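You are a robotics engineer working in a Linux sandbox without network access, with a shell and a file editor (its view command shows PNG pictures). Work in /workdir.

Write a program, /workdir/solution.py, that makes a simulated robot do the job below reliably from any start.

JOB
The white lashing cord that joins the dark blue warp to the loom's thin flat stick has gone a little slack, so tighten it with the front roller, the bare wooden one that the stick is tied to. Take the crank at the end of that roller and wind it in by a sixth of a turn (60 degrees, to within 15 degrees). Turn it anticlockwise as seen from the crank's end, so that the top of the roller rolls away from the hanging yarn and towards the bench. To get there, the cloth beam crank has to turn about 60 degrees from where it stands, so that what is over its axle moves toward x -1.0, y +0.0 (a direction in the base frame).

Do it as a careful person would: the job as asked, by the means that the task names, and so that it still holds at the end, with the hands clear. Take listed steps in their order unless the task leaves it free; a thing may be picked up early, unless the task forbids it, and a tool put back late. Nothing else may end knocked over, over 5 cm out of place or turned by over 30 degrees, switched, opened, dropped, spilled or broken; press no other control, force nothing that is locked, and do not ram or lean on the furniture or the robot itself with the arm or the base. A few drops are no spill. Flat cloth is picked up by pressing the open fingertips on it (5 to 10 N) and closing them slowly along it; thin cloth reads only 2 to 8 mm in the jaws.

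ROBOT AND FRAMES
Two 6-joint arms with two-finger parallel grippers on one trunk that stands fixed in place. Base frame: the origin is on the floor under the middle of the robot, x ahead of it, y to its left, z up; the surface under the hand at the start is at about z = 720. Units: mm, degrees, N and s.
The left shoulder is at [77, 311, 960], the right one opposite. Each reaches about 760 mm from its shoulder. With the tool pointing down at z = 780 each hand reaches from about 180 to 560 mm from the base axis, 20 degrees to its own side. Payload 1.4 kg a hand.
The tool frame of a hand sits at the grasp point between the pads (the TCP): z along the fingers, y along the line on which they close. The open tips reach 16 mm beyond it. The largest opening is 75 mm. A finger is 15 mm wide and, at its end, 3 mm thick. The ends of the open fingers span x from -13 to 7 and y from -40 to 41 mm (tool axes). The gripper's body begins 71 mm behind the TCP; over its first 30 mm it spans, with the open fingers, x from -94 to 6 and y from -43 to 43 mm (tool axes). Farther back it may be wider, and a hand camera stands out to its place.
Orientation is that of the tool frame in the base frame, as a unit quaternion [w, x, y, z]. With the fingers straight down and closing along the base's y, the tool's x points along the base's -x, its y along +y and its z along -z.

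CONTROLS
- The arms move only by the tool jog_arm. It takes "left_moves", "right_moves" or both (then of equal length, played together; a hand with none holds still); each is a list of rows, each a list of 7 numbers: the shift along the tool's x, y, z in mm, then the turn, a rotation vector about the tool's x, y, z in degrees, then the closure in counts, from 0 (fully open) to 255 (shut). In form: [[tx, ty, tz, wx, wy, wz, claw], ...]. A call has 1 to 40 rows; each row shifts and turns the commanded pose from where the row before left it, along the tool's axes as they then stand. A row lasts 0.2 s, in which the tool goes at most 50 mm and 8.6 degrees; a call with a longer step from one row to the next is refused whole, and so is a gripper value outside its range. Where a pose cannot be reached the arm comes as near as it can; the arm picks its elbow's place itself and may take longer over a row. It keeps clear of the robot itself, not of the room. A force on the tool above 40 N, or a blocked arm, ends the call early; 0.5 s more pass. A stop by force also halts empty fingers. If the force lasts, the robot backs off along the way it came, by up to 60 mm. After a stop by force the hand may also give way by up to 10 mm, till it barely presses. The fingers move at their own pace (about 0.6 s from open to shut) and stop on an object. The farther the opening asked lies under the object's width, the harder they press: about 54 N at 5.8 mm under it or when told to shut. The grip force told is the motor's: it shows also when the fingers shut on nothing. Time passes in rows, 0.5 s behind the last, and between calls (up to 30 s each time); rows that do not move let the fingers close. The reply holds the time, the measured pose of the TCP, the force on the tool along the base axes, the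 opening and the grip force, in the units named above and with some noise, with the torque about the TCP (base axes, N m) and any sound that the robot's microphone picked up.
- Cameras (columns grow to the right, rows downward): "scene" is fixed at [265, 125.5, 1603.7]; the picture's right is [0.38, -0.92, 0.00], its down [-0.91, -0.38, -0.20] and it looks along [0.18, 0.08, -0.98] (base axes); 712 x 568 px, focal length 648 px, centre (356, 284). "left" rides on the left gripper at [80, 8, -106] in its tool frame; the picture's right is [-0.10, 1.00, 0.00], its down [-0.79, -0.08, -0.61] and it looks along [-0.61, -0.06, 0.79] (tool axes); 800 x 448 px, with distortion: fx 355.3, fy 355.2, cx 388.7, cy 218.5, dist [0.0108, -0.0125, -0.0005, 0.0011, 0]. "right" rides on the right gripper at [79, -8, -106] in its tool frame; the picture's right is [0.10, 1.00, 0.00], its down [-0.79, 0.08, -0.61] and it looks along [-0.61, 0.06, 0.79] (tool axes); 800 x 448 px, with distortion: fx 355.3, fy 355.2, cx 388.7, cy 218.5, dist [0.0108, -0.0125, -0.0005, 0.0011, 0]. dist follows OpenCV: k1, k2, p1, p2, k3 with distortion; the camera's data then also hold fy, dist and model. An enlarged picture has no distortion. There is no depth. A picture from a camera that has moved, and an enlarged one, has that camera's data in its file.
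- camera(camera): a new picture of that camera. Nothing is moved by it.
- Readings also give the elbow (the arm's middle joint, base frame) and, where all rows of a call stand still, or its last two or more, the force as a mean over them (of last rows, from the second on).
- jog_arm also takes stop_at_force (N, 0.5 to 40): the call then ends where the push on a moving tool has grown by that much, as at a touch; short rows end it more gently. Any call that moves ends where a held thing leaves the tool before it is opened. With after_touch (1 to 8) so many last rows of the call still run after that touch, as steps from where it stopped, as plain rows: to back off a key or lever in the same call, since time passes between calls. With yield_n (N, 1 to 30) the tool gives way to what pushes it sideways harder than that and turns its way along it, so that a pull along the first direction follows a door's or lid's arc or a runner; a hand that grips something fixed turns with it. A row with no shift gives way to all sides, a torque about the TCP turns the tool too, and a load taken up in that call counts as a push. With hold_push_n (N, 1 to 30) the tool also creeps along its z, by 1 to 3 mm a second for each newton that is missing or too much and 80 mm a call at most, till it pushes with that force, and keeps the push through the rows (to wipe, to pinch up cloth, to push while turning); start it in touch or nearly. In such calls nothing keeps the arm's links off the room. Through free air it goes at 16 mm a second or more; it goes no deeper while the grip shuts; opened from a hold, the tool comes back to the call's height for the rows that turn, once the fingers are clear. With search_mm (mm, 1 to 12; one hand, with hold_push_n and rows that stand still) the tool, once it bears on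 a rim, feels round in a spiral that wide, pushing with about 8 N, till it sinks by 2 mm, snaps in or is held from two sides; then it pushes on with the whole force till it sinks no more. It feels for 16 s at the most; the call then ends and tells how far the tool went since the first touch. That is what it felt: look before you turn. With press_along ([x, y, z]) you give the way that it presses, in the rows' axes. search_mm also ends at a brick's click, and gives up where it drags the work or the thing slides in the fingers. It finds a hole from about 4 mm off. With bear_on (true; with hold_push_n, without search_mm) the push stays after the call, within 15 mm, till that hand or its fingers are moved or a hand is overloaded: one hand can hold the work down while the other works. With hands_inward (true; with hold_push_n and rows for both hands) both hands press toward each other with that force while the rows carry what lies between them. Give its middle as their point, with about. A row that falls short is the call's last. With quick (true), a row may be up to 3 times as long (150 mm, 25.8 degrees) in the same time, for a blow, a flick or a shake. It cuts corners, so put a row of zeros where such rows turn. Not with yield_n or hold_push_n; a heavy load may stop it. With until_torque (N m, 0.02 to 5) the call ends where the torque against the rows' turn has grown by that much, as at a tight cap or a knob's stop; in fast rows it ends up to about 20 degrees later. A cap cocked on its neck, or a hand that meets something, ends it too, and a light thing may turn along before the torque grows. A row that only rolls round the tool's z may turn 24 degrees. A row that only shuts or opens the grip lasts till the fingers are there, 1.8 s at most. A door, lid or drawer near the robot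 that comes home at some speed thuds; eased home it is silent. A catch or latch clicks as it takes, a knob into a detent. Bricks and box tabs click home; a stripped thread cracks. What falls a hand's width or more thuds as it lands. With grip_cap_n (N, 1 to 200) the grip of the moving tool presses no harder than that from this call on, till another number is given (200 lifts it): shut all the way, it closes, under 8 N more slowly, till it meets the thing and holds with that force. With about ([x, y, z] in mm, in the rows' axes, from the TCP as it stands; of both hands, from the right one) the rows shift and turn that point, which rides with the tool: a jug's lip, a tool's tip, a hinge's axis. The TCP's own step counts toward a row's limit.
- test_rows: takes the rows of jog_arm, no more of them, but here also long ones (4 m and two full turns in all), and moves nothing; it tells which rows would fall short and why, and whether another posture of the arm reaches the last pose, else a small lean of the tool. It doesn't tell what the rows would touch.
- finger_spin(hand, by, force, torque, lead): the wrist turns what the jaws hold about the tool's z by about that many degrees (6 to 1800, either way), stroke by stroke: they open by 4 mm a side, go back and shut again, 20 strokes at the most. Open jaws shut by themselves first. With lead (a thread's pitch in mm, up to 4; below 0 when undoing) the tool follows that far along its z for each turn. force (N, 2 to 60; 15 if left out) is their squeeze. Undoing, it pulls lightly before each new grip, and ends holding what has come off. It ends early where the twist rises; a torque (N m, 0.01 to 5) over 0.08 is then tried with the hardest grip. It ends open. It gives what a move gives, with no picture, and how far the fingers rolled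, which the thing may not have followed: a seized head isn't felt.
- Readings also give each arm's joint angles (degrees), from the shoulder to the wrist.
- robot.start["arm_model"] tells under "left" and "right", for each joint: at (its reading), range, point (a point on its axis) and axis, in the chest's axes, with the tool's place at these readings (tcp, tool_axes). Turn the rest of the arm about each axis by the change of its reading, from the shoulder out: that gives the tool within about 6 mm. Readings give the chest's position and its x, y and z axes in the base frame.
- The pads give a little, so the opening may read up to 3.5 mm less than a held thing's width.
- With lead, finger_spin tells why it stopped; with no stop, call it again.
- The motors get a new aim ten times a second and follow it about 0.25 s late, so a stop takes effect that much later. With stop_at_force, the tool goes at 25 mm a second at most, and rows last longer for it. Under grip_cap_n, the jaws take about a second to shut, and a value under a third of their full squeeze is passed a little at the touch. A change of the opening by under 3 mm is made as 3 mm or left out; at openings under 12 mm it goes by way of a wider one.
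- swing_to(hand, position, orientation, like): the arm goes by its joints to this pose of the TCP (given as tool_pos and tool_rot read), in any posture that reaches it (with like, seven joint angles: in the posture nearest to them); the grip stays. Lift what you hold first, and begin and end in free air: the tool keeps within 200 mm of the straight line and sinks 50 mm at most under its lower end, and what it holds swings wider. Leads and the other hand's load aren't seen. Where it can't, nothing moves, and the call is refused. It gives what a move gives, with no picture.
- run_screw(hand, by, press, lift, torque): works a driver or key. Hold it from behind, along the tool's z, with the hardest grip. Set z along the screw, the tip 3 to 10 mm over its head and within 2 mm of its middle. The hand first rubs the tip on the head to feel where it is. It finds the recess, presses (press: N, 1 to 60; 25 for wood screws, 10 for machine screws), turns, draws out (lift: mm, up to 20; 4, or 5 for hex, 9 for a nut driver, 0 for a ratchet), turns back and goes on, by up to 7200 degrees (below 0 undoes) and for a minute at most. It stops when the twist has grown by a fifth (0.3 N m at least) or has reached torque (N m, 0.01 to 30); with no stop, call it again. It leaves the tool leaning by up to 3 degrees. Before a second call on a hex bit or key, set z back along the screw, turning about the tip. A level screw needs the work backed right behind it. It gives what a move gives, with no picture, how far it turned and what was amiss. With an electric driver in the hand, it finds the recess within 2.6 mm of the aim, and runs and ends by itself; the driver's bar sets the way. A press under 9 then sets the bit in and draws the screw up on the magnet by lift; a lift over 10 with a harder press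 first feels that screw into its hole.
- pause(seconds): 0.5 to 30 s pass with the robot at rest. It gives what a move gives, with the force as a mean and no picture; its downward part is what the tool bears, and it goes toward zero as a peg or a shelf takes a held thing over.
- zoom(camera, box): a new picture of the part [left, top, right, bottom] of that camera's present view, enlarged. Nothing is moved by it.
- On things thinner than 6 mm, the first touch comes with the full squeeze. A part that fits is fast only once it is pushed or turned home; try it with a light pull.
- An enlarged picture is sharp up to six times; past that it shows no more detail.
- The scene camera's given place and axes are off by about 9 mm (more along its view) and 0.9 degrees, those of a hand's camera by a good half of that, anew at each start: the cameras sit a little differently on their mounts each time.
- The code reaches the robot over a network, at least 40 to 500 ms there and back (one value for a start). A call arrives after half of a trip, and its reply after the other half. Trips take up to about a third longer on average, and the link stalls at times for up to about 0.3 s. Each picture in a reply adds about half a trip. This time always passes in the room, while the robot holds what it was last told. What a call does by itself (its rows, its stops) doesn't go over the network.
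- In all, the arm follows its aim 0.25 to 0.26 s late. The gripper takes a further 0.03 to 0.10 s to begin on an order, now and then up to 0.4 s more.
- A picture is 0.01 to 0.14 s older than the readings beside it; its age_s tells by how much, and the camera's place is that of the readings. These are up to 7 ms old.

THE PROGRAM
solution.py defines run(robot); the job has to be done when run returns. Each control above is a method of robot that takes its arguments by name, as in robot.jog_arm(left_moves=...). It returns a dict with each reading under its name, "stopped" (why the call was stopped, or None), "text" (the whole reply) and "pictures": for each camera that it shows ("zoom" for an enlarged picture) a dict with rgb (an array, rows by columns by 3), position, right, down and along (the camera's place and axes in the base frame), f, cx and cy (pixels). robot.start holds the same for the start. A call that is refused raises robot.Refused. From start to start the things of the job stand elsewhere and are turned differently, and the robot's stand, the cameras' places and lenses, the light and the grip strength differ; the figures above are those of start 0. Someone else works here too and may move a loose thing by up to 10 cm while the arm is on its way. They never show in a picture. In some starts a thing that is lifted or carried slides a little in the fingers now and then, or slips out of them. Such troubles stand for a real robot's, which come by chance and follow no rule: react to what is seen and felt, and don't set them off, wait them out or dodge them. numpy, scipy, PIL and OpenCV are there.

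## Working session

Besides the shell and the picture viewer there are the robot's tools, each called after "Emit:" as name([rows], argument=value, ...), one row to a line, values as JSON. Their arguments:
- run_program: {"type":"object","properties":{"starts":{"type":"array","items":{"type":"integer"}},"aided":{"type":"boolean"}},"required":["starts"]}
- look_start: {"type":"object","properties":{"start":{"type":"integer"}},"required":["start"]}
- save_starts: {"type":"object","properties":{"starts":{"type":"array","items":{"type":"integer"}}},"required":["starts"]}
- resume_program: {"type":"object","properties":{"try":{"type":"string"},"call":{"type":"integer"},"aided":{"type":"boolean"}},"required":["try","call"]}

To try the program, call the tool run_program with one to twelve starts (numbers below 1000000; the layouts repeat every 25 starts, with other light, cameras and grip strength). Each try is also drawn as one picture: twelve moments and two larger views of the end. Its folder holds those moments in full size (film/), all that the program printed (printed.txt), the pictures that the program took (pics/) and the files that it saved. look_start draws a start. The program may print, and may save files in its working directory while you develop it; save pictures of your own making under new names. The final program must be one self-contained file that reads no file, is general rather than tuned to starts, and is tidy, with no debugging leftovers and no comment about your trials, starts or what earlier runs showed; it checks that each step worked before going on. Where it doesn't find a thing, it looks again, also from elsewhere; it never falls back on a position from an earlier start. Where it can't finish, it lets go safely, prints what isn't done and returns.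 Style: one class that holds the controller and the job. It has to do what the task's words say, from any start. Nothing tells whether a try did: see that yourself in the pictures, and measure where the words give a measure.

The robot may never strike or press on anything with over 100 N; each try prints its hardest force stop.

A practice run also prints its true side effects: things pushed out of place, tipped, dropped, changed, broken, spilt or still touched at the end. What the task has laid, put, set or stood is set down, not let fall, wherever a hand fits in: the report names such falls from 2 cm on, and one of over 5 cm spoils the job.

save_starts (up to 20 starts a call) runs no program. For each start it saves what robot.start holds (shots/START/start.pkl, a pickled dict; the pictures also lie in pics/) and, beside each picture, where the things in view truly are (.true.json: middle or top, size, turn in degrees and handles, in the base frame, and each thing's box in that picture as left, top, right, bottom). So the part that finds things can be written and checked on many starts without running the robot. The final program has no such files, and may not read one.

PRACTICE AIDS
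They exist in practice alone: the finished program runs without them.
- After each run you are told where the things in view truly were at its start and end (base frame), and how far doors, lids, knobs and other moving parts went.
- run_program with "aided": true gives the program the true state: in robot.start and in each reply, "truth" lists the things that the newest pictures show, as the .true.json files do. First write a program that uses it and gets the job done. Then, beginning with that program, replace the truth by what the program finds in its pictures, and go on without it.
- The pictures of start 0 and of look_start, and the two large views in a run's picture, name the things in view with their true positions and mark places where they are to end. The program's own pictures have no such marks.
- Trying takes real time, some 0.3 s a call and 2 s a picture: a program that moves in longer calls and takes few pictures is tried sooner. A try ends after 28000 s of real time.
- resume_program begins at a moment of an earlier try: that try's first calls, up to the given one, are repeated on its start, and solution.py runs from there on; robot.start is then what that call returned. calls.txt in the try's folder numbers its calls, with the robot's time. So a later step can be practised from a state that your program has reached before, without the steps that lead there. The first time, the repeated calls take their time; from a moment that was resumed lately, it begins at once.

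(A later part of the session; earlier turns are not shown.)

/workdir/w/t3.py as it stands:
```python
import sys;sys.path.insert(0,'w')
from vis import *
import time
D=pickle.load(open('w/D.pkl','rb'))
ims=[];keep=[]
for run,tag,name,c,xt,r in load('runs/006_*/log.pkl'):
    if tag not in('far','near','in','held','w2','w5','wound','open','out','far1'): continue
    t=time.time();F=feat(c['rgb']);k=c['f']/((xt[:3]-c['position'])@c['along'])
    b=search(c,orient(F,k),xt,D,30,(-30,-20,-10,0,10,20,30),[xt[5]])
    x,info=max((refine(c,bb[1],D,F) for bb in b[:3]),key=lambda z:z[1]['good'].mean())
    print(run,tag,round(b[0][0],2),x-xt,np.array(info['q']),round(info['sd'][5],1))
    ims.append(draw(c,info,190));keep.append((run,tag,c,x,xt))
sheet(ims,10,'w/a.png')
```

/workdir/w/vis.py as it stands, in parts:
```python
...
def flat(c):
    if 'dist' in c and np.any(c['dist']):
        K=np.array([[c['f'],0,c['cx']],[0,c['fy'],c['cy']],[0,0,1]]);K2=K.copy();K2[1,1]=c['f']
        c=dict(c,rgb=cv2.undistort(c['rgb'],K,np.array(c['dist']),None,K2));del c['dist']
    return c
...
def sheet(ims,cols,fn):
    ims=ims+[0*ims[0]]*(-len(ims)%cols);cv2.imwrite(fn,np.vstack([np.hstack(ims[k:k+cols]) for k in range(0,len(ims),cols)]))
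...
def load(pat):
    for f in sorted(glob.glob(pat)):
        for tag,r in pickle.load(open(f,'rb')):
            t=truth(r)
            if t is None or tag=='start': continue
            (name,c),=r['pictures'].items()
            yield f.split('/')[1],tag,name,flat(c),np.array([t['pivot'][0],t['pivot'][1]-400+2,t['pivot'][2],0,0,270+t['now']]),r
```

View /workdir/start0/pics/000_scene.png

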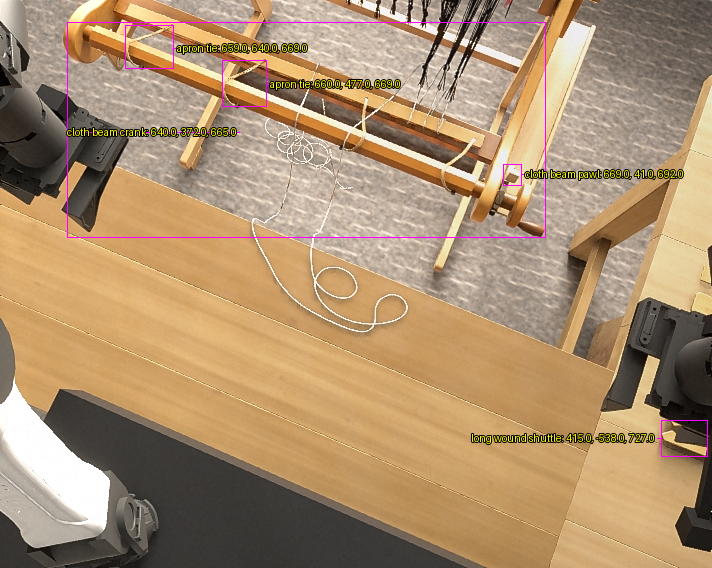

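```bash
cd /workdir && ls runs/006_start4 runs/006_start4/pics runs/007_start0/pics && cat runs/006_start4/printed.txt | head -80 && cat w/mont.py && cat shots/0/pics/000_scene.true.json | head -c 3000
```

```text
runs/006_start4:
calls.txt
film
film.png
log.pkl
pics
printed.txt
solution.py

runs/006_start4/pics:
000_left.json
000_left.png
000_right.json
000_right.png
000_scene.json
000_scene.png
001_zoom.json
001_zoom.png
005_right.json
005_right.png
008_right.json
008_right.png
012_right.json
012_right.png
015_right.json
015_right.png
019_right.json
019_right.png
024_right.json
024_right.png
029_right.json
029_right.png
034_right.json
034_right.png
035_right.json
035_right.png
037_right.json
037_right.png
044_right.json
044_right.png
047_right.json
047_right.png
049_zoom.json
049_zoom.png

runs/007_start0/pics:
000_left.json
000_left.png
000_right.json
000_right.png
000_scene.json
000_scene.png
001_zoom.json
001_zoom.png
010_left.json
010_left.png
011_zoom.json
011_zoom.png
014_left.json
014_left.png
015_zoom.json
015_zoom.png
019_left.json
019_left.png
020_zoom.json
020_zoom.png
021_zoom.json
021_zoom.png
over t 4.2 cmd [508.9 -66.3 817. ] err [-2.2 -1.7  1. ] rot [-0.2  0.4  0.2] F [-4.6, -2.6, 1.0] gap 75.0 0.1 stop None now -60.0 1.7 pics [] {}
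far t 5.7 cmd [536.5 -60.7 738.5] err [-1.9  0.4  2.4] rot [-0.2  0.5 -0.1] F [-3.8, -1.4, 3.2] gap 75.0 0.1 stop None now -60.0 1.7 pics [] {}
    far -60.0 1.7
near t 7.6 cmd [581.2 -81.7 692.2] err [0.4 1.6 3.8] rot [-0.  -0.3 -0.3] F [-4.9, -1.8, 4.5] gap 75.0 0.0 stop None now -60.0 1.7 pics [] {}
set t 8.6 cmd [583.6 -82.3 686.3] err [-0.8  0.4  4. ] rot [-0.  -0.  -0.4] F [-2.6, 0.6, 2.4] gap 75.0 0.0 stop None now -60.0 1.7 pics [] {}
    near -60.0 1.7
in t 11.1 cmd [618.  -75.4 650.7] err [1.8 2.6 7.8] rot [ 0.2 -0.9 -0.5] F [-4.8, -1.5, 3.4] gap 75.0 0.1 stop None now -60.0 1.7 pics [] {}
set t 12.1 cmd [617.3 -76.3 646.3] err [1.2 2.2 5.8] rot [ 0.1 -0.5 -0.4] F [-5.0, -0.3, 3.6] gap 75.0 0.1 stop None now -60.0 1.7 pics [] {}
    in -60.0 1.7
grip t 18.4 cmd [617.3 -76.3 646.3] err [5.4 2.5 9.3] rot [ 0.7 -1.3 -0.3] F [-2.2, -0.9, 1.0] gap 17.5 16.8 stop None now -60.1 1.7 pics [] {}
    held -60.1 1.7
wind t 19.9 cmd [620.2 -76.3 642.2] err [ 3.8  2.4 11.4] rot [ 0.3 -0.7 -0. ] F [-11.3, -3.4, 7.2] gap 17.5 16.9 stop None now -57.3 3.2 pics [] {}
      moved [ 1.3 -0.1 -2. ] []
wind t 21.0 cmd [623.2 -76.3 638.2] err [ 4.3  2.3 11.3] rot [ 0.5 -0.9  0.1] F [-9.1, -2.7, 7.1] gap 17.3 16.0 stop None now -48.0 6.6 pics [] {}
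      moved [ 4.8 -0.2 -6.1] []
wind t 22.9 cmd [626.9 -76.3 634.8] err [ 4.5  2.6 11.8] rot [ 0.3 -0.9  0.2] F [-2.1, -0.8, 2.3] gap 16.9 16.5 stop None now -39.4 0.6 pics [] {}
      moved [ 8.7  0.1 -9. ] []
    w2 -39.4 0.6
wind t 24.4 cmd [631.  -76.3 632. ] err [ 3.4  2.6 11.5] rot [ 0.3 -0.9  0.2] F [-10.3, -2.3, 8.3] gap 16.9 16.3 stop None now -31.5 4.7 pics [] {}
      moved [ 11.7   0.1 -12.1] []
wind t 26.1 cmd [635.5 -76.3 629.7] err [ 2.8  3.3 11.1] rot [ 0.3 -1.1  0.2] F [-8.5, -3.0, 6.5] gap 16.7 16.2 stop None now -23.2 -0.0 pics [] {}
      moved [ 15.6   0.8 -14.8] []
wind t 27.7 cmd [640.2 -76.3 628.2] err [ 2.2  3.2 10.7] rot [ 0.3 -0.6  0.4] F [-8.6, -3.7, 5.4] gap 16.5 15.8 stop None now -15.5 1.5 pics [] {}
      moved [ 19.7   0.7 -16.7] []
    w5 -15.5 1.5
wind t 30.1 cmd [645.2 -76.3 627.3] err [1.9 2.8 9.7] rot [ 0.2 -0.4  0.3] F [-7.8, -2.8, 5.5] gap 16.3 16.1 stop None now -6.8 5.5 pics [] {}
      moved [ 24.4   0.3 -18.6] []
wind t 31.3 cmd [647.2 -76.3 627.2] err [0.4 2.3 9.4] rot [ 0.2 -0.2  0.2] F [-9.7, -3.1, 8.1] gap 16.3 16.2 stop None now -6.0 5.7 pics [] {}
      moved [ 24.9  -0.2 -19. ] []
wind t 32.9 cmd [649.2 -76.3 627.2] err [1.2 2.4 8.8] rot [ 0.2 -0.   0.3] F [-8.7, -2.3, 6.6] gap 16.1 15.7 stop None now -1.4 7.0 pics [] {}
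      moved [ 27.7  -0.1 -19.6] []
    w8 -1.4 7.0
wind t 34.5 cmd [651.2 -76.3 627.3] err [0.4 2.8 8.5] rot [ 0.2 -0.   0.3] F [-9.2, -3.7, 7.7] gap 16.1 16.6 stop None now 1.6 -0.0 pics [] {}
      moved [ 28.9   0.3 -19.8] []
wind t 35.6 cmd [653.1 -76.3 627.5] err [0.2 2.7 8.4] rot [ 0.2 -0.   0.3] F [-6.5, -2.4, 4.6] gap 16.1 16.4 stop None now 4.0 0.2 pics [] {}
      moved [ 30.6   0.2 -19.7] []
wind t 36.8 cmd [655.1 -76.3 627.8] err [-0.1  2.2  7.2] rot [0.1 0.1 0.2] F [-10.1, -2.7, 7.1] gap 16.1 16.4 stop None now 7.4 1.7 pics [] {}
      moved [ 32.3  -0.3 -20.6] []
    w11 7.5 1.7
    wound 7.5 1.7
grip t 39.3 cmd [655.1 -76.3 627.8] err [0.7 2.1 7.3] rot [0.2 0.  0.2] F [-6.5, -2.3, 3.8] gap 74.7 0.0 stop None now 7.4 1.7 pics [] {}
    open 7.4 1.7
pause t 48.4 cmd [655.1 -76.3 627.8] err [0.7 2.1 7.3] rot [0.2 0.  0.2] F [-6.2, -1.4, 4.6] gap 74.7 0.1 stop None now 7.4 1.7 pics [] {}
out t 49.6 cmd [641.4 -79.1 642.1] err [ -7.8  -1.4 -14.1] rot [-0.4  1.9  0.3] F [5.1, 1.5, -5.3] gap 74.7 0.0 stop None now 7.4 1.7 pics [] {}
out t 50.7 cmd [627.6 -81.9 656.3] err [-5.4 -2.  -9.4] rot [-0.2  1.2  0.3] F [7.0, 2.5, -7.3] gap 74.7 0.0 stop None now 7.4 1.7 pics [] {}
out t 51.9 cmd [613.8 -84.7 670.6] err [-4.6 -1.7 -9. ] rot [-0.3  1.1  0.1] F [6.4, 0.9, -5.4] gap 74.7 0.0 stop None now 7.4 1.7 pics [] {}
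out t 53.0 cmd [600.1 -87.5 684.8] err [-4.6 -1.7 -7.7] rot [-0.3  1.1  0.1] F [4.3, 0.3, -4.0] gap 74.7 0.0 stop None now 7.4 1.7 pics [] {}
    out 7.4 1.7
far t 54.9 cmd [536.5 -60.7 738.5] err [-3.  -2.4 -8. ] rot [-0.4  1.2  0. ] F [4.7, 1.4, -4.8] gap 74.7 0.1 stop None now 7.4 1.7 pics [] {}
    far1 7.4 1.7
away t 57.4 cmd [ 481.4 -161.8  855.5] err [ 1.3  1.8 -0.7] rot [ 0.2 -0.2 -0.5] F [4.0, 1.2, -3.6] gap 74.7 0.1 stop None now 7.4 1.7 pics [] {}
import sys
from PIL import Image
out,cols=sys.argv[1],int(sys.argv[2]);ims=[Image.open(f).convert('RGB') for f in sys.argv[3:]]
W=max(i.width for i in ims);H=max(i.height for i in ims);rows=(len(ims)+cols-1)//cols
M=Image.new('RGB',(W*cols,H*rows))
for k,i in enumerate(ims): M.paste(i,((k%cols)*W,(k//cols)*H))
if M.width>1900: M=M.resize((1900,M.height*1900//M.width),Image.LANCZOS)
M.save(out)
{"time_s": 0.0, "things": [{"name": "cloth beam crank", "centre": [640.0, 372.0, 665.0], "handles": [[619.0, -20.0, 653.0]], "moves": "turns", "axis": [0.0, -1.0, 0.0], "pivot": [640.0, 400.0, 665.0], "now": -60.0, "shut_open": [0.0, 360.0], "box": [67, 22, 545, 237]}, {"name": "threading hook", "centre": [490.0, -339.0, 724.0], "size": [182.0, 18.0, 9.0], "yaw": -78.0, "tilt": 0, "foot_top_z": [720.0, 729.0]}, {"name": "apron tie", "centre": [660.0, 477.0, 669.0], "corners": [[716.0, 464.0, 646.0], [716.0, 464.0, 646.0], [621.0, 481.0, 681.0], [620.0, 464.0, 667.0]], "top_z": 685.0, "box": [222, 60, 266, 106]}, {"name": "apron tie", "centre": [659.0, 640.0, 669.0], "corners": [[714.0, 626.0, 645.0], [714.0, 626.0, 645.0], [622.0, 643.0, 682.0], [620.0, 626.0, 667.0]], "top_z": 685.0, "box": [125, 25, 173, 68]}, {"name": "cloth beam pawl", "centre": [669.0, 41.0, 692.0], "handles": [[664.0, 39.0, 706.0]], "moves": "turns", "axis":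 [0.0, 1.0, 0.0], "pivot": [686.0, 44.0, 673.0], "now": 1.7, "shut_open": [0.0, 100.0], "box": [503, 164, 521, 185]}, {"name": "long wound shuttle", "centre": [415.0, -538.0, 727.0], "size": [560.0, 38.0, 15.0], "yaw": -89.0, "tilt": 0, "foot_top_z": [720.0, 735.0], "box": [661, 420, 707, 456]}]}
```

```bash
cd /workdir && python3 w/mont.py w/a.png 2 runs/006_start4/pics/005_right.png runs/006_start4/pics/008_right.png runs/006_start4/pics/012_right.png runs/006_start4/pics/015_right.png runs/006_start4/pics/035_right.png runs/006_start4/pics/037_right.png
```

```text
(no output)
```

View /workdir/w/a.png

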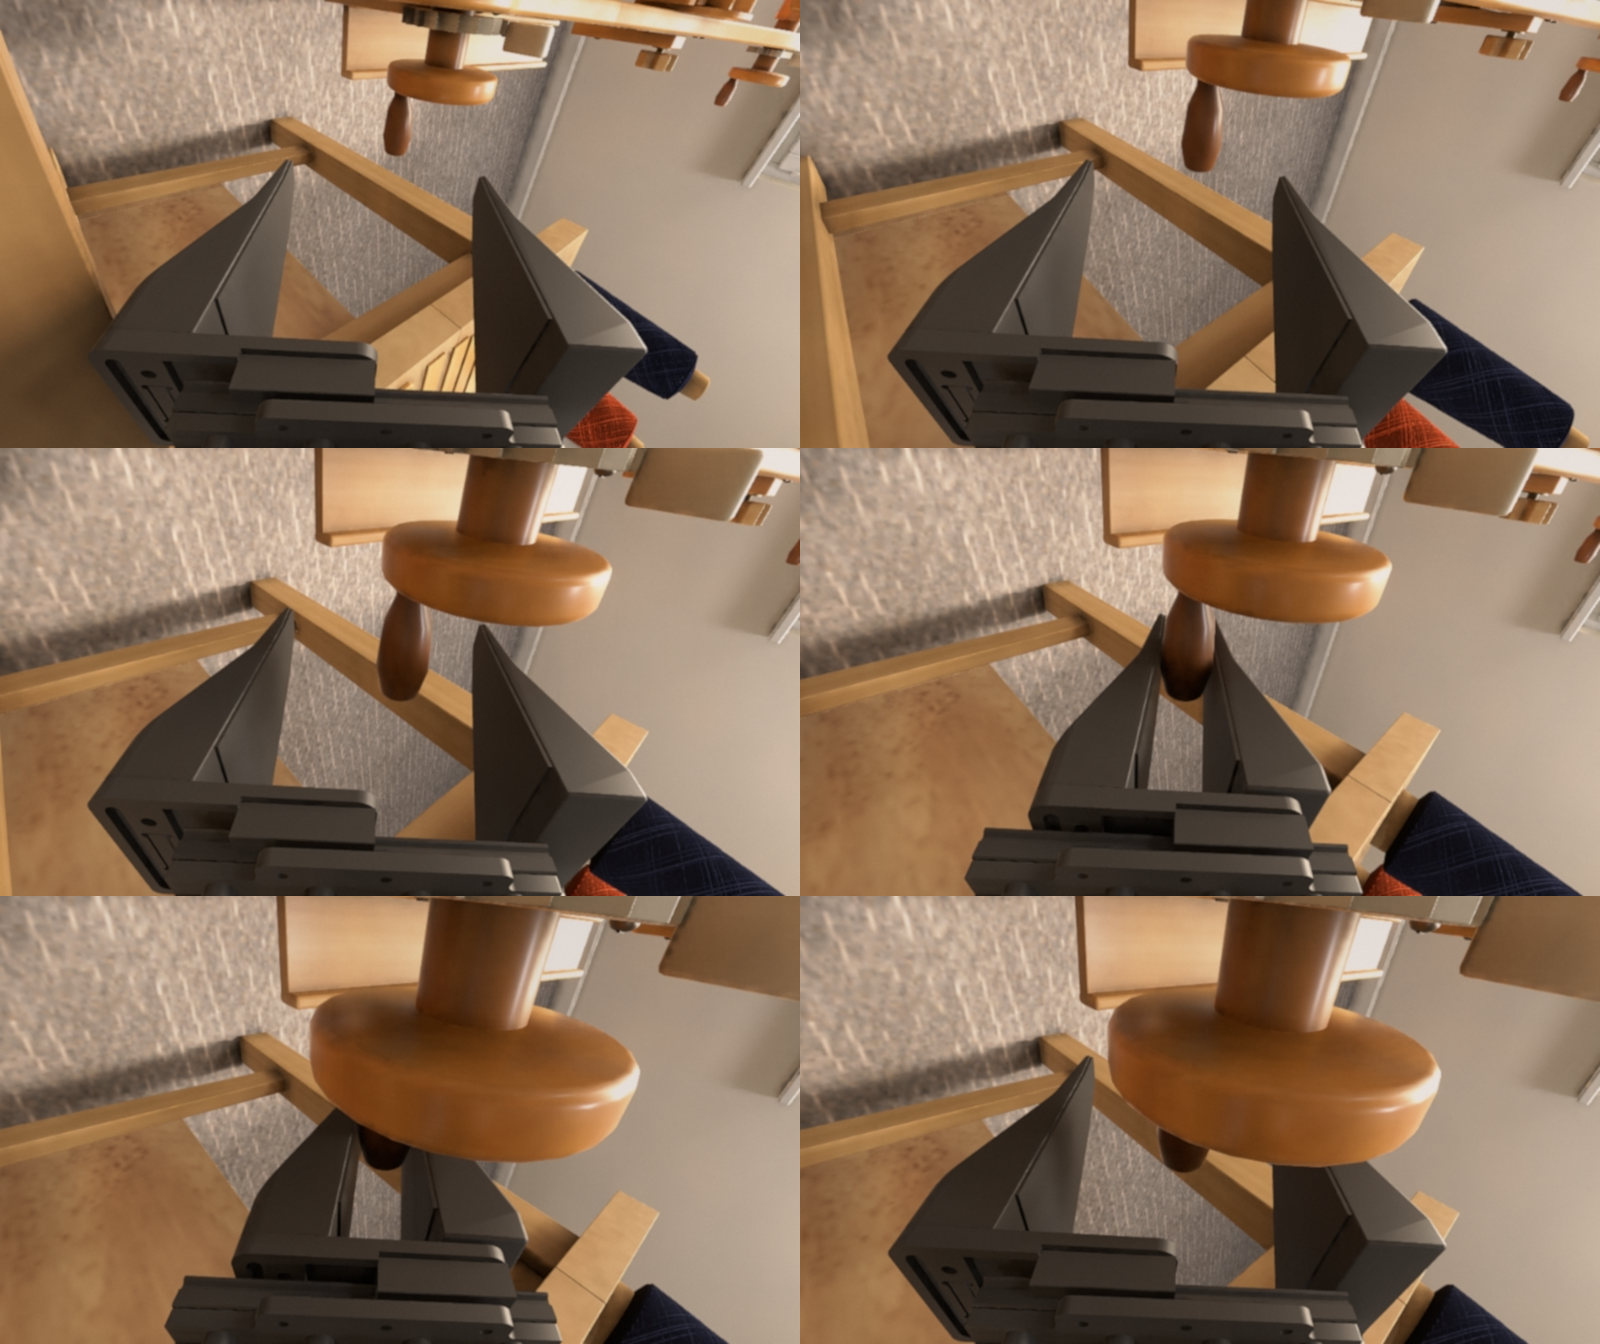

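View /workdir/runs/007_start0/pics/001_zoom.png

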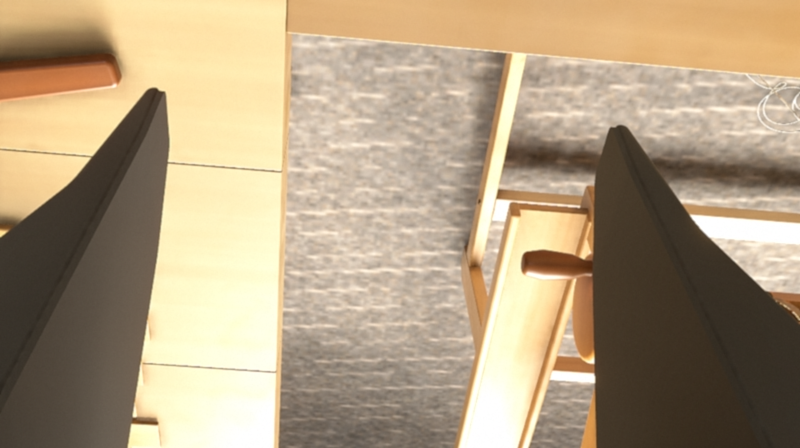

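```bash
cd /workdir && python3 w/t3.py; cat w/t2.py
```

```text
006_start11 far 0.5 [ 8.64 -1.15 -5.48  5.56 -1.22  0.17] [1.   0.97 0.86] 1.0
006_start11 near 0.45 [ 21.63 -14.11 -10.09   2.51  -4.29  -0.85] [0.48 0.75 0.54] 1.4
006_start11 in 0.36 [ 10.36 -12.13   0.12   6.14  -0.86  -1.57] [0.91 1.   0.71] 0.7
006_start11 held 0.36 [ 10.2  -11.87   0.33   6.04  -0.89  -2.08] [0.98 0.98 0.68] 0.6
006_start11 w2 0.39 [  5.49 -11.46   0.24   3.61  -1.03 -21.98] [0.55 0.59 0.45] 1.1
006_start11 w5 0.37 [  9.73 -13.82   1.13   5.89  -0.67 -26.55] [0.95 0.54 0.76] 1.2
006_start11 wound 0.32 [  9.64 -13.62   1.65   5.86  -0.06  -2.18] [0.92 1.   0.75] 0.9
006_start11 open 0.32 [  8.94 -13.11   1.99   6.09  -0.11  -2.01] [0.93 1.   0.75] 1.0
006_start11 out 0.41 [-2.82 -5.47  3.59  4.52 -2.31 17.82] [0.55 0.61 0.52] 1.2
006_start11 far1 0.46 [16.21  1.35 -8.37  3.74  1.51 -6.99] [0.44 0.73 0.38] 1.2
006_start17 far 0.71 [ 1.94  2.54 -0.72  1.08  1.09  3.44] [0.98 1.   0.74] 1.3
006_start17 near 0.66 [ 1.16 -0.73  0.91  1.06  1.26  2.18] [0.98 1.   0.93] 1.1
006_start17 in 0.58 [ 1.49 -3.13  0.57  1.33  1.51  0.35] [0.98 0.9  1.  ] 0.9
006_start17 held 0.57 [ 0.9  -2.76  0.93  1.21  1.43  0.29] [1. 1. 1.] 0.9
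006_start17 w2 0.53 [ 1.03 -3.42  0.63  1.24  1.27  1.2 ] [0.98 1.   0.9 ] 1.2
006_start17 w5 0.5 [ 0.68 -4.05  0.86  1.28  1.1   1.05] [1.   0.92 0.95] 0.9
006_start17 wound 0.48 [ 0.62 -4.75  1.21  1.41  1.21  1.11] [0.99 1.   0.86] 0.9
006_start17 open 0.49 [ 0.74 -3.65  1.89  1.44  1.31  1.57] [0.99 1.   0.86] 0.9
006_start17 out 0.63 [0.23 1.44 1.37 1.36 1.43 0.76] [0.97 1.   1.  ] 0.7
006_start17 far1 0.69 [ 2.31  4.62 -1.54  1.64  1.1   0.79] [0.83 1.   1.  ] 0.8
006_start22 far 0.7 [  4.09 -12.22 -28.73  -0.01  -2.94  -2.05] [0.94 0.89 0.62] 1.4
006_start22 near 0.71 [  7.5   -8.61 -23.07   0.57  -2.88  -2.91] [0.93 0.93 0.63] 1.2
006_start22 in 0.65 [  9.93  -6.6  -20.47   0.96  -2.38  -3.49] [1.   0.98 0.67] 0.9
006_start22 held 0.62 [ 10.72  -6.99 -20.1    0.99  -2.45  -4.1 ] [0.99 0.95 0.64] 0.9
006_start22 w2 0.53 [ 11.15  -7.08 -19.48   0.74  -2.56  -5.89] [0.98 0.58 0.78] 1.4
006_start22 wound 0.51 [ 10.8   -6.97 -18.2    0.87  -2.67  -5.21] [0.98 0.51 0.82] 1.0
006_start22 open 0.61 [ 10.2   -7.18 -17.95   0.99  -2.69  -4.61] [0.98 1.   0.82] 0.8
006_start22 out 0.68 [  5.84  -6.2  -22.42   0.75  -2.94  -4.2 ] [0.94 0.85 0.55] 0.8
006_start22 far1 0.7 [  2.07  -9.62 -27.13   0.1   -2.89  -4.34] [0.93 0.69 0.71] 0.8
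006_start4 far 0.68 [ 2.78 11.5   8.05  1.51  0.59  2.79] [0.92 0.83 0.96] 1.4
006_start4 near 0.66 [-0.17  8.18  8.61  1.34  0.66  4.81] [1.   0.93 0.95] 1.1
006_start4 in 0.64 [-2.19  6.23  7.53  1.45  1.2   2.97] [1. 1. 1.] 0.8
006_start4 held 0.62 [-2.3   6.47  7.49  1.37  1.38  2.88] [1.   0.98 1.  ] 1.0
006_start4 w2 0.63 [-2.91  6.05  7.06  1.23  0.96  4.4 ] [0.97 0.93 1.  ] 1.0
006_start4 w5 0.61 [-2.96  6.21  6.55  1.36  1.05  3.27] [0.99 0.97 0.96] 1.0
006_start4 wound 0.58 [-3.05  5.31  6.18  1.64  0.95  2.51] [0.96 1.   1.  ] 0.9
006_start4 open 0.55 [-2.89  4.96  6.34  1.52  0.97  2.6 ] [0.94 1.   1.  ] 1.1
006_start4 out 0.56 [-2.27 10.56  9.76  1.79  1.33  3.31] [0.92 0.91 0.75] 0.8
006_start4 far1 0.69 [ 0.59 13.76  9.9   1.41  0.44  3.01] [0.97 0.68 1.  ] 0.7
006_start6 far 0.58 [-9.98 13.97 24.5   3.23  0.13  4.48] [0.99 0.98 1.  ] 1.0
006_start6 near 0.54 [-12.68   8.66  25.05   2.96   0.09   4.41] [1.  1.  0.8] 0.7
006_start6 in 0.4 [-14.46   6.78  22.89   3.01   0.2    3.83] [0.98 1.   1.  ] 0.7
006_start6 held 0.39 [-14.54   7.89  22.03   3.57   0.76   1.44] [0.97 0.96 1.  ] 0.7
006_start6 w2 0.37 [-13.33   6.52  22.52   2.89   0.37   3.97] [0.99 1.   1.  ] 1.1
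006_start6 w5 0.35 [-8.1   6.75 24.97  2.84  0.45  4.  ] [0.99 0.97 0.85] 1.0
006_start6 wound 0.28 [ 1.09  5.37 28.64  2.72  0.08  4.96] [1.   0.96 1.  ] 0.9
006_start6 open 0.22 [-7.89  8.25 29.89 -0.51 -1.86  2.01] [0.63 0.44 0.88] 2.1
006_start6 out 0.41 [-9.09  9.25 23.31  2.13 -0.99  4.93] [0.79 0.71 0.  ] 1.2
006_start6 far1 0.38 [ 10.67  18.47  12.16   1.45  -1.48 -16.57] [0.83 0.69 0.  ] 4.1
006_start8 far 0.68 [ 0.23  5.71 10.56  0.46 -0.06  4.33] [0.95 0.88 0.88] 1.4
006_start8 near 0.69 [-2.05  3.81  9.11  0.45  0.16  2.98] [1.   0.97 0.83] 1.1
006_start8 in 0.63 [-4.1   3.4   8.64  0.5   0.57  2.85] [0.99 1.   1.  ] 0.9
006_start8 held 0.63 [-3.95  3.55  8.39  0.49  0.59  2.67] [1.   0.94 1.  ] 0.9
006_start8 w2 0.63 [-4.8   3.62  7.99  0.41  0.3   3.57] [0.97 1.   1.  ] 1.1
006_start8 w5 0.6 [-5.01  3.3   7.62  0.61  0.28  2.25] [0.93 1.   1.  ] 1.0
006_start8 wound 0.61 [-4.98  2.97  7.67  0.41  0.32  2.46] [0.97 1.   1.  ] 0.9
006_start8 open 0.63 [-5.13  3.51  8.31  0.4   0.29  3.39] [0.96 0.86 1.  ] 0.8
006_start8 out 0.6 [-3.92  6.77 10.36  0.79  0.76  2.78] [0.97 0.98 0.54] 0.7
006_start8 far1 0.7 [-1.93  8.62 12.23  0.46 -0.15  2.84] [0.97 0.68 0.92] 0.7
import json,numpy as np,cv2
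M=[]
for i in range(25):
    c=json.load(open(f'shots/{i}/pics/000_scene.json'));d=json.load(open(f'shots/{i}/pics/000_scene.true.json'))
    t={t['name']:t for t in d['things']};h=t['cloth beam crank']['handles'][0]
    cr=json.load(open(f'shots/{i}/pics/000_right.json'))
    print(i,h,'hook rel',t['threading hook']['centre'][1]-h[1] if 'threading hook' in t else None,cr['f'],cr['cx'],cr['cy'],cr['dist'])
    im=cv2.imread(f'shots/{i}/pics/000_scene.png')
    X,Y=np.meshgrid(h[0]+150-np.arange(380),h[1]+80-np.arange(380),indexing='ij')
    P=np.stack([X,Y,0*X+720],-1)-c['position'];z=P@c['along']
    o=cv2.remap(im,(c['cx']+c['f']*(P@c['right'])/z).astype('f4'),(c['cy']+c['f']*(P@c['down'])/z).astype('f4'),1)
    for k in (100,150): cv2.line(o,(80+k,0),(80+k,380),(255,0,0),1)
    cv2.putText(o,str(i),(5,25),0,.9,(0,0,255),2);M.append(o)
cv2.imwrite('w/a.png',np.vstack([np.hstack(M[k*5:k*5+5]) for k in range(5)]))
```

```bash
cd /workdir && cat > w/t5.py <<'E'
import sys;sys.path.insert(0,'w')
from vis import *
ims=[]
for i in range(25):
    s=pickle.load(open(f'shots/{i}/start.pkl','rb'));c=flat(s['pictures']['right'])
    ims.append(np.ascontiguousarray(c['rgb'][120:300,200:580,::-1]))
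    w,x,y,z=s['right_tool_rot'];R=Rot.from_quat([x,y,z,w]).as_matrix()
    print(i,np.array(s['right_tool_pos']),R.T@(np.array(c['position'])-s['right_tool_pos']),R.T@c['along'],s['right_finger_gap'],np.array(s['left_tool_pos']),s['chest position'])
sheet(ims,5,'w/a.png')
print(s.keys(),c.keys())
E
python3 w/t5.py
```

```text
0 [ 367.7 -141.2  941.8] [  79.11   -8.52 -106.01] [-0.61  0.06  0.79] 75.0 [338.5 518.1 900.1] [0.2, -0.0, 960.0]
1 [ 391.9 -199.1  899.2] [  79.71   -8.25 -105.81] [-0.61  0.06  0.79] 75.0 [336.  517.5 899.2] [-0.0, -0.1, 960.1]
2 [ 291.2 -161.1  987.6] [  79.22   -8.2  -106.15] [-0.61  0.06  0.79] 75.0 [268.4 458.8 954.1] [0.1, 0.2, 960.0]
3 [ 345.4 -190.5  890.7] [  79.37   -8.32 -105.91] [-0.61  0.06  0.79] 74.9 [338.5 518.1 885. ] [-0.0, -0.2, 960.0]
4 [ 301.6 -142.1  990.9] [  79.39   -8.45 -105.93] [-0.61  0.06  0.79] 75.0 [280.2 436.5 982.6] [0.0, 0.2, 960.0]
5 [ 353.7 -176.9  889.6] [  79.55   -8.8  -105.77] [-0.61  0.06  0.79] 75.0 [356.9 495.1 914. ] [-0.1, 0.1, 959.9]
6 [ 352.1 -179.3  923.9] [  79.46   -8.34 -106.17] [-0.61  0.06  0.79] 75.1 [335.2 518.6 940.5] [-0.0, 0.0, 959.9]
7 [ 364.2 -152.8  919.5] [  79.48   -8.45 -106.19] [-0.61  0.06  0.79] 74.9 [269.1 457.3 995. ] [0.0, 0.1, 960.0]
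8 [ 361.2 -156.7  943.7] [  79.42   -8.49 -106.07] [-0.61  0.06  0.79] 75.0 [363.9 147.8 939.9] [0.1, -0.0, 959.9]
9 [ 308.8 -127.2  979.7] [  79.25   -8.57 -105.63] [-0.61  0.06  0.79] 75.0 [336.1 517.8 907.7] [0.0, -0.0, 960.0]
10 [ 341.  -197.6  971.5] [  79.41   -8.29 -106.03] [-0.61  0.06  0.79] 75.0 [353.1 490.3 917. ] [-0.1, -0.1, 960.0]
11 [ 394.8 -241.1  924.8] [  79.37   -8.18 -106.25] [-0.61  0.06  0.79] 75.0 [353.2 494.7 885.4] [-0.2, -0.0, 960.2]
12 [ 298.3 -150.8  979.6] [  79.46   -8.61 -105.79] [-0.61  0.06  0.79] 75.0 [351.6 489.9 948.4] [-0.1, 0.0, 960.1]
13 [ 358.9 -164.4  943.8] [  79.36   -8.61 -105.99] [-0.61  0.06  0.79] 75.0 [336.3 518.1 915.1] [0.0, -0.0, 960.0]
14 [ 355.2 -164.4  932.4] [  79.41   -8.23 -105.82] [-0.61  0.06  0.79] 75.1 [335.3 518.9 941.9] [0.2, 0.2, 960.0]
15 [ 358.7 -163.4  947.4] [  79.62   -8.19 -106.07] [-0.61  0.06  0.79] 75.0 [336.  517.2 937.4] [0.1, -0.1, 960.1]
16 [ 350.3 -180.2  922.7] [  79.7    -8.35 -105.87] [-0.61  0.06  0.79] 75.1 [337.  517.8 897.8] [0.2, 0.0, 960.0]
17 [ 364.  -152.7  931. ] [  79.18   -8.46 -106.07] [-0.61  0.06  0.79] 75.0 [334.4 514.  944.8] [-0.1, 0.0, 959.7]
18 [ 339.  -200.6  974.7] [  79.4    -8.47 -105.85] [-0.61  0.06  0.79] 75.0 [353.5 493.9 939.7] [0.0, 0.1, 959.9]
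19 [ 387.8 -178.   897.9] [  79.59   -8.38 -106.21] [-0.61  0.06  0.79] 75.0 [335.7 518.2 905.7] [-0.2, 0.1, 960.0]
20 [ 333.8 -210.5  937.5] [  79.28   -7.94 -105.8 ] [-0.61  0.06  0.79] 75.0 [279.2 435.9 984.7] [0.0, 0.1, 959.9]
21 [ 368.1 -142.1  906.2] [  79.5    -8.27 -105.85] [-0.61  0.06  0.79] 74.9 [338.2 518.4 908.3] [0.0, -0.0, 960.0]
22 [ 366.2 -141.6  922.3] [  79.56   -8.4  -106.1 ] [-0.61  0.06  0.79] 74.9 [337.7 518.2 893.4] [-0.1, -0.1, 960.0]
23 [ 361.1 -219.2  937.7] [  79.47   -8.52 -105.91] [-0.61  0.06  0.79] 75.0 [280.6 437.2 988.7] [0.1, 0.0, 960.0]
24 [ 359.8 -161.5  942.3] [  79.49   -8.44 -105.85] [-0.61  0.06  0.79] 75.1 [269.7 457.4 978. ] [0.2, -0.2, 960.1]
dict_keys(['stopped', 'text', 'time_s', 'left_tool_pos', 'left_tool_rot', 'left_ft_force', 'left_torque', 'left_finger_gap', 'left_grip_force', 'left_joint angles', 'left_elbow', 'right_tool_pos', 'right_tool_rot', 'right_ft_force', 'right_torque', 'right_finger_gap', 'right_grip_force', 'right_joint angles', 'right_elbow', 'chest position', 'chest axes', 'pictures', 'arm_model']) dict_keys(['position', 'right', 'down', 'along', 'f', 'cx', 'cy', 'fy', 'model', 'age_s', 'rgb'])
```

View /workdir/w/a.png

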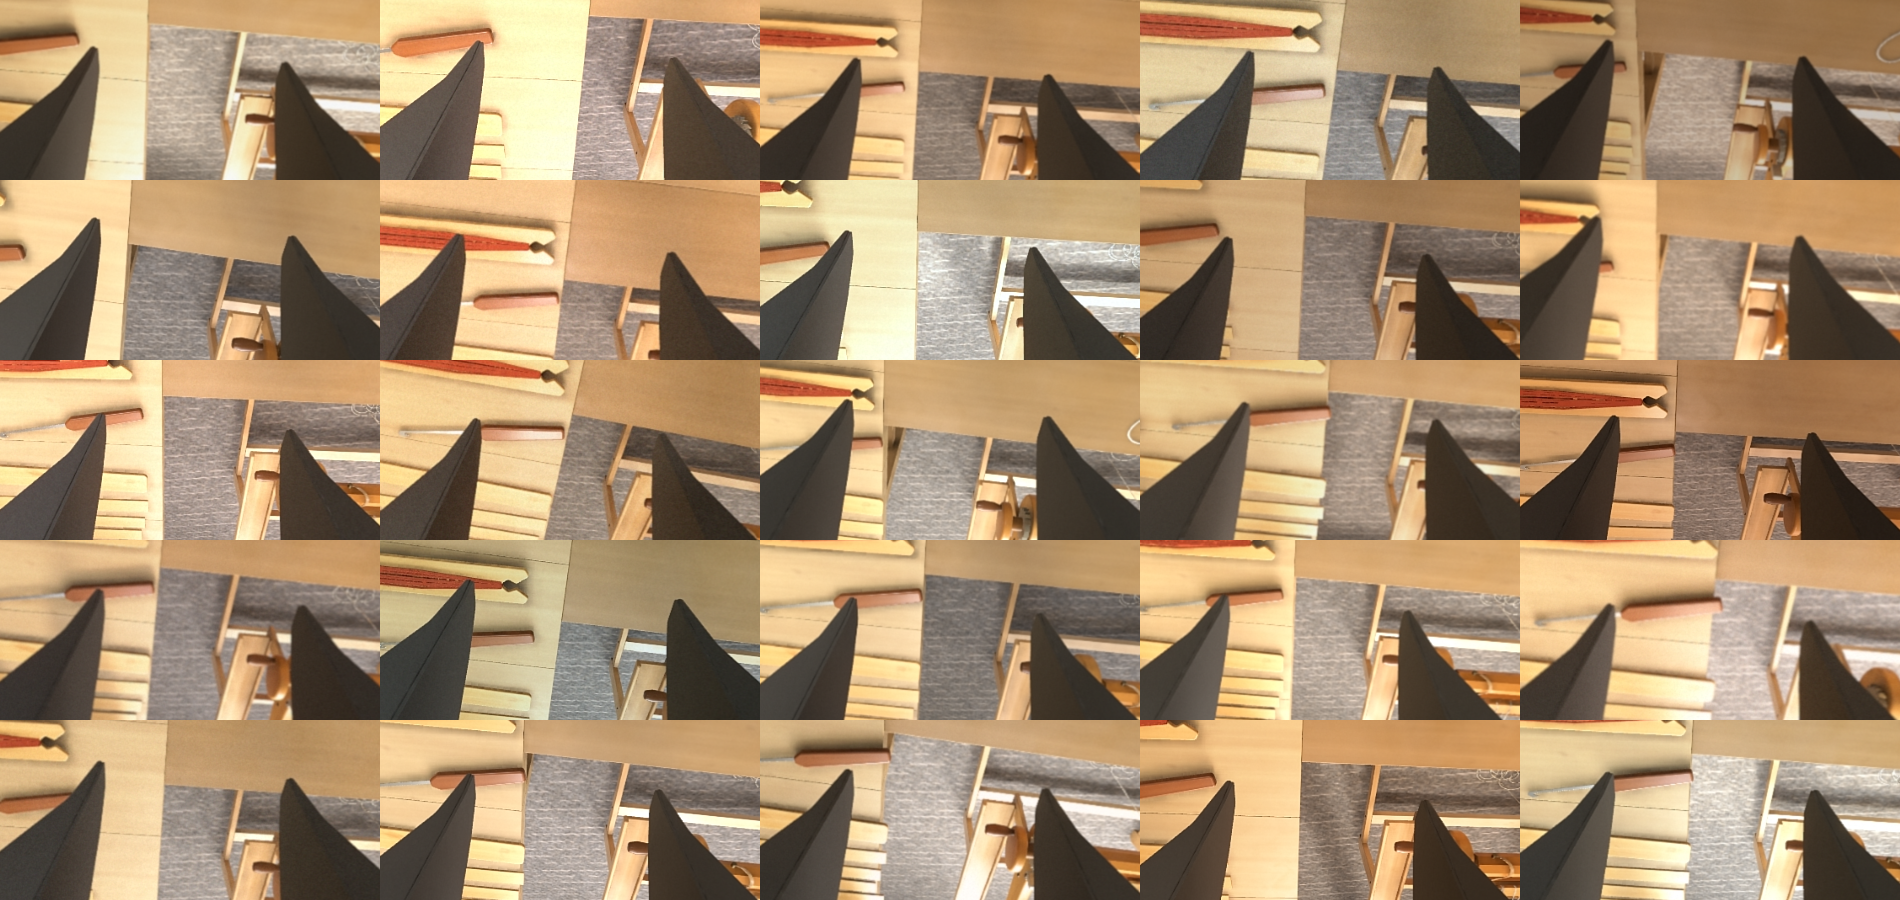

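```bash
cd /workdir && cat > w/t6.py <<'E'
import sys;sys.path.insert(0,'w')
from vis import *
from scipy.ndimage import map_coordinates
cs=[flat(pickle.load(open(f'shots/{i}/start.pkl','rb'))['pictures']['right']) for i in range(25)]
for i in (5,20,2):
  g=cv2.resize(cs[i]['rgb'].astype('f4').max(2),None,fx=4,fy=4,interpolation=cv2.INTER_CUBIC)
  for box in ((220,130,330,260),(440,130,570,270)):
    m=(g[box[1]*4:box[3]*4,box[0]*4:box[2]*4]<(125 if i==5 else 100)).astype('u1')
    m=cv2.morphologyEx(m,cv2.MORPH_OPEN,np.ones((9,9),'u1'))
    ct=max(cv2.findContours(m,cv2.RETR_EXTERNAL,cv2.CHAIN_APPROX_NONE)[0],key=cv2.contourArea)
    p=(cv2.approxPolyDP(ct,3,True)[:,0]+.5)/4-.5+box[:2];top=ct[:,0][ct[:,0,1]<=ct[:,0,1].min()+2].mean(0);top=(top+.5)/4-.5+box[:2]
    print(i,top,(p-top).round(1).tolist())
E
python3 w/t6.py
```

```text
5 [294.12 158.01] [[4.2, 1.4], [1.2, -0.1], [-2.8, 0.9], [-33.5, 38.1], [-74.5, 69.6], [-74.5, 101.4], [-4.2, 101.4], [1.5, 64.9], [6.0, 24.9]]
5 [492.12 175.56] [[-52.5, 24.6], [-52.5, 61.8], [-13.5, 67.1], [-11.5, 76.1], [-12.0, 93.8], [77.2, 93.8], [77.2, 81.6], [75.5, 79.8], [77.2, 79.1], [77.2, 63.1], [70.8, 61.3], [74.0, 60.3], [74.2, 58.3], [75.5, 60.1], [77.2, 60.3], [77.2, 53.1], [73.0, 53.3], [68.8, 51.8], [69.0, 50.6], [77.2, 51.6], [77.2, 46.6], [73.8, 43.3], [66.5, 42.8], [65.8, 45.6], [68.5, 49.3], [67.0, 50.3], [65.0, 48.8], [62.2, 43.3], [51.2, 43.1], [47.5, 41.6], [45.2, 41.6], [43.8, 43.1], [35.2, 42.1], [35.2, 40.8], [42.5, 40.3], [42.5, 38.3], [29.5, 35.8], [2.8, 0.6], [-1.0, -0.2], [-4.5, 1.3], [-10.8, 20.8], [-11.0, 28.3], [-12.0, 29.6]]
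20 [299.12 161.51] [[3.8, 1.1], [1.2, -0.1], [-1.8, 0.4], [-27.2, 30.9], [-30.0, 31.1], [-29.8, 34.4], [-32.8, 37.6], [-79.5, 74.1], [-79.5, 97.9], [-5.2, 97.9], [-0.5, 70.6], [4.5, 27.1]]
20 [490.25 178.51] [[-3.1, 0.6], [-10.1, 17.4], [-12.1, 38.6], [-13.1, 39.6], [-21.1, 39.9], [-21.1, 42.1], [-15.9, 42.1], [-11.9, 45.4], [-10.9, 83.9], [-12.6, 86.6], [-16.1, 86.6], [-16.1, 88.6], [-11.9, 90.9], [79.1, 90.9], [78.6, 80.9], [58.9, 63.9], [50.6, 53.6], [47.4, 51.6], [49.6, 49.4], [60.9, 48.1], [62.1, 44.9], [59.4, 44.9], [58.6, 42.4], [56.6, 42.4], [54.1, 43.6], [53.1, 45.6], [47.4, 45.1], [42.1, 46.1], [40.1, 45.1], [37.6, 41.6], [29.6, 35.1], [1.4, -0.1]]
2 [295.25 178.5 ] [[3.6, 1.1], [1.1, -0.1], [-1.6, 0.1], [-35.4, 40.9], [-74.1, 71.1], [-75.6, 73.1], [-75.6, 80.9], [-2.6, 80.9], [4.1, 29.9], [5.9, 27.4]]
2 [487.75 194.8 ] [[-48.1, 3.8], [-48.1, 24.6], [-16.1, 27.1], [-10.6, 28.8], [-9.6, 39.6], [-10.6, 42.6], [-10.9, 61.8], [-11.9, 65.1], [-13.6, 65.3], [-12.9, 74.6], [65.9, 74.6], [51.4, 59.3], [33.1, 43.1], [28.4, 36.8], [26.6, 32.1], [27.4, 30.6], [76.9, 33.3], [75.4, 28.8], [71.4, 26.1], [68.6, 20.6], [66.1, 18.8], [63.4, 12.6], [55.6, 11.3], [47.4, 12.3], [43.1, 10.3], [37.4, 10.3], [35.9, 12.6], [33.4, 13.1], [31.9, 12.6], [31.9, 11.3], [29.9, 11.3], [29.9, 13.3], [31.1, 13.6], [30.6, 16.1], [28.6, 15.8], [28.1, 13.3], [25.9, 13.3], [26.1, 16.3], [24.1, 17.3], [24.4, 20.6], [21.4, 21.3], [18.1, 20.3], [15.4, 14.8], [11.9, 12.1], [11.4, 9.6], [7.1, 6.3], [1.9, -0.2], [-3.1, 0.6], [-6.4, 6.3], [-12.9, 6.6], [-13.1, 8.6], [-16.9, 8.1], [-17.9, 5.6], [-39.9, 6.6], [-41.6, 4.3]]
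```

```bash
cd /workdir && cat > w/t6.py <<'E'
import sys;sys.path.insert(0,'w')
from vis import *
OUT=([(-60,59),(-34,38.5),(-2.3,.6),(4,.6),(5.3,26),(.8,65)],[(-11.5,65),(-11,22),(-3.6,.4),(2,.2),(29.3,36),(52,58)])
def tips(c,guess):
    L=np.log(cv2.GaussianBlur(c['rgb'].astype('f4').mean(2),(0,0),1.)+15)
    gx,gy=cv2.Sobel(L,-1,1,0)/8,cv2.Sobel(L,-1,0,1)/8;m=np.hypot(gx,gy)+.08
    G=np.dstack([gx/m,gy/m]);res=[]
    for poly,g in zip(OUT,guess):
        poly=np.array(poly,float);P=[];N=[]
        for a,b in zip(poly,poly[1:]):
            l=np.linalg.norm(b-a);n=int(l/1.5)
            P+=list(a+(b-a)*(np.arange(n)[:,None]+.5)/n);N+=[np.array([b[1]-a[1],a[0]-b[0]])/l]*n
        P,N=np.array(P),np.array(N);w=1/(1+P[:,1]/20);w/=w.sum()
        for step,n in ((1,40),(.2,6)):
            o=np.stack(np.meshgrid(*[np.arange(-n,n+1)*step]*2),-1).reshape(-1,2)+g
            s=(o[:,None]+P).astype('f4')
            sc=(cv2.remap(G,s[...,0],s[...,1],cv2.INTER_LINEAR)*N).sum(2)@w
            g=o[sc.argmax()]
        res.append((*g,sc.max()))
    return np.array(res)
if __name__=='__main__':
    A=[]
    for i in range(25):
        s=pickle.load(open(f'shots/{i}/start.pkl','rb'));c=flat(s['pictures']['right'])
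        t=tips(c,[(293,168),(490,185)]);A.append(t[:,:2]);print(i,t.ravel(),t[1,:2]-t[0,:2])
    A=np.array(A);print(A.mean(0),A.std(0))
    w,x,y,z=s['right_tool_rot'];R=Rot.from_quat([x,y,z,w]).as_matrix()
    for p in A.mean(0):
        d=R.T@(c['along']+(p[0]-c['cx'])/c['f']*c['right']+(p[1]-c['cy'])/c['f']*c['down']);o=np.array([79.4,-8.4,-106])
        print(o+d*(16-o[2])/d[2])
    for run,tag,name,c,xt,r in load('runs/006_*/log.pkl'):
        if tag in('far','near','in','out','far1'): print(run,tag,tips(c,[(293,168),(490,185)]).ravel())
E
python3 w/t6.py
```

```text
0 [293.2  166.6    0.75 485.2  183.4    0.66] [192.   16.8]
1 [298.6  159.8    0.72 494.2  176.8    0.62] [195.6  17. ]
2 [295.8  178.4    0.75 488.   195.4    0.63] [192.2  17. ]
3 [308.8  172.6    0.7  497.6  186.8    0.68] [188.8  14.2]
4 [287.8  159.2    0.7  483.   177.4    0.71] [195.2  18.2]
5 [294.8  157.4    0.78 492.   175.8    0.7 ] [197.2  18.4]
6 [279.   172.4    0.67 491.   192.4    0.67] [212.  20.]
7 [286.8  169.4    0.74 473.6  188.8    0.69] [186.8  19.4]
8 [287.6  176.6    0.76 486.2  194.8    0.6 ] [198.6  18.2]
9 [276.4  152.8    0.59 479.8  177.     0.67] [203.4  24.2]
10 [300.2  175.6    0.65 490.2  189.8    0.66] [190.   14.2]
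11 [295.8  179.6    0.71 482.4  196.4    0.46] [186.6  16.8]
12 [287.4  158.2    0.73 487.4  176.6    0.72] [200.   18.4]
13 [303.8  162.4    0.65 496.4  179.4    0.68] [192.6  17. ]
14 [294.2  176.4    0.72 491.6  193.2    0.68] [197.4  16.8]
15 [298.6  169.4    0.69 502.2  184.8    0.67] [203.6  15.4]
16 [289.6  156.8    0.67 498.4  178.     0.74] [208.8  21.2]
17 [291.8  178.     0.72 480.4  194.8    0.51] [188.6  16.8]
18 [284.2  172.4    0.63 468.4  195.4    0.53] [184.2  23. ]
19 [289.6  184.4    0.69 489.8  201.8    0.61] [200.2  17.4]
20 [299.6  161.4    0.74 490.2  178.     0.71] [190.6  16.6]
21 [289.2 174.2   0.7 478.6 190.6   0.6] [189.4  16.4]
22 [287.6  168.     0.74 485.2  189.8    0.68] [197.6  21.8]
23 [288.8  181.     0.76 484.4  199.8    0.58] [195.6  18.8]
24 [288.2  171.4    0.66 494.4  189.8    0.71] [206.2  18.4]
[[291.9  169.38]
 [487.62 187.47]] [[7.21 8.57]
 [7.73 8.01]]
[  5.88 -39.39  16.  ]
[ 5.12 39.29 16.  ]
006_start11 far [291.8  184.6    0.46 482.   196.4    0.71]
006_start11 near [290.8  185.4    0.45 482.2  197.2    0.7 ]
006_start11 in [289.8  186.6    0.51 482.4  198.8    0.53]
006_start11 out [292.8  183.2    0.49 482.2  197.2    0.7 ]
006_start11 far1 [292.8  183.4    0.51 482.2  192.6    0.57]
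006_start17 far [291.8  177.4    0.5  480.2  195.2    0.63]
006_start17 near [291.4  178.4    0.49 480.4  195.     0.69]
006_start17 in [283.6  186.8    0.46 480.6  196.6    0.72]
006_start17 out [291.8  177.4    0.57 480.4  194.8    0.69]
006_start17 far1 [291.8  177.4    0.51 480.2  195.     0.66]
006_start22 far [285.6  168.8    0.39 484.8  191.8    0.61]
006_start22 near [285.8  168.6    0.42 484.8  191.4    0.63]
006_start22 in [287.6  167.8    0.67 484.8  191.4    0.64]
006_start22 out [285.6  168.6    0.41 485.   191.8    0.6 ]
006_start22 far1 [285.6  169.     0.37 484.8  192.     0.61]
006_start4 far [287.8  158.6    0.54 482.8  177.8    0.67]
006_start4 near [287.   159.4    0.54 482.8  177.8    0.68]
006_start4 in [286.6  159.6    0.48 482.8  177.6    0.7 ]
006_start4 out [287.8  159.2    0.57 482.4  177.6    0.68]
006_start4 far1 [288.4  158.4    0.56 482.4  177.8    0.66]
006_start6 far [268.8 182.    0.4 490.6 193.8   0.7]
006_start6 near [278.6  172.4    0.48 490.8  193.4    0.73]
006_start6 in [277.8  173.     0.49 491.2  194.4    0.73]
006_start6 out [279.4  172.4    0.55 490.2  193.     0.71]
006_start6 far1 [279.6  172.2    0.55 489.6  193.8    0.52]
006_start8 far [287.6  176.     0.53 485.8  196.     0.62]
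006_start8 near [287.2  176.4    0.57 486.   196.4    0.65]
006_start8 in [277.6  186.4    0.49 486.   196.4    0.67]
006_start8 out [287.6  176.     0.6  486.   196.2    0.65]
006_start8 far1 [287.4  176.4    0.54 485.8  196.     0.63]
```

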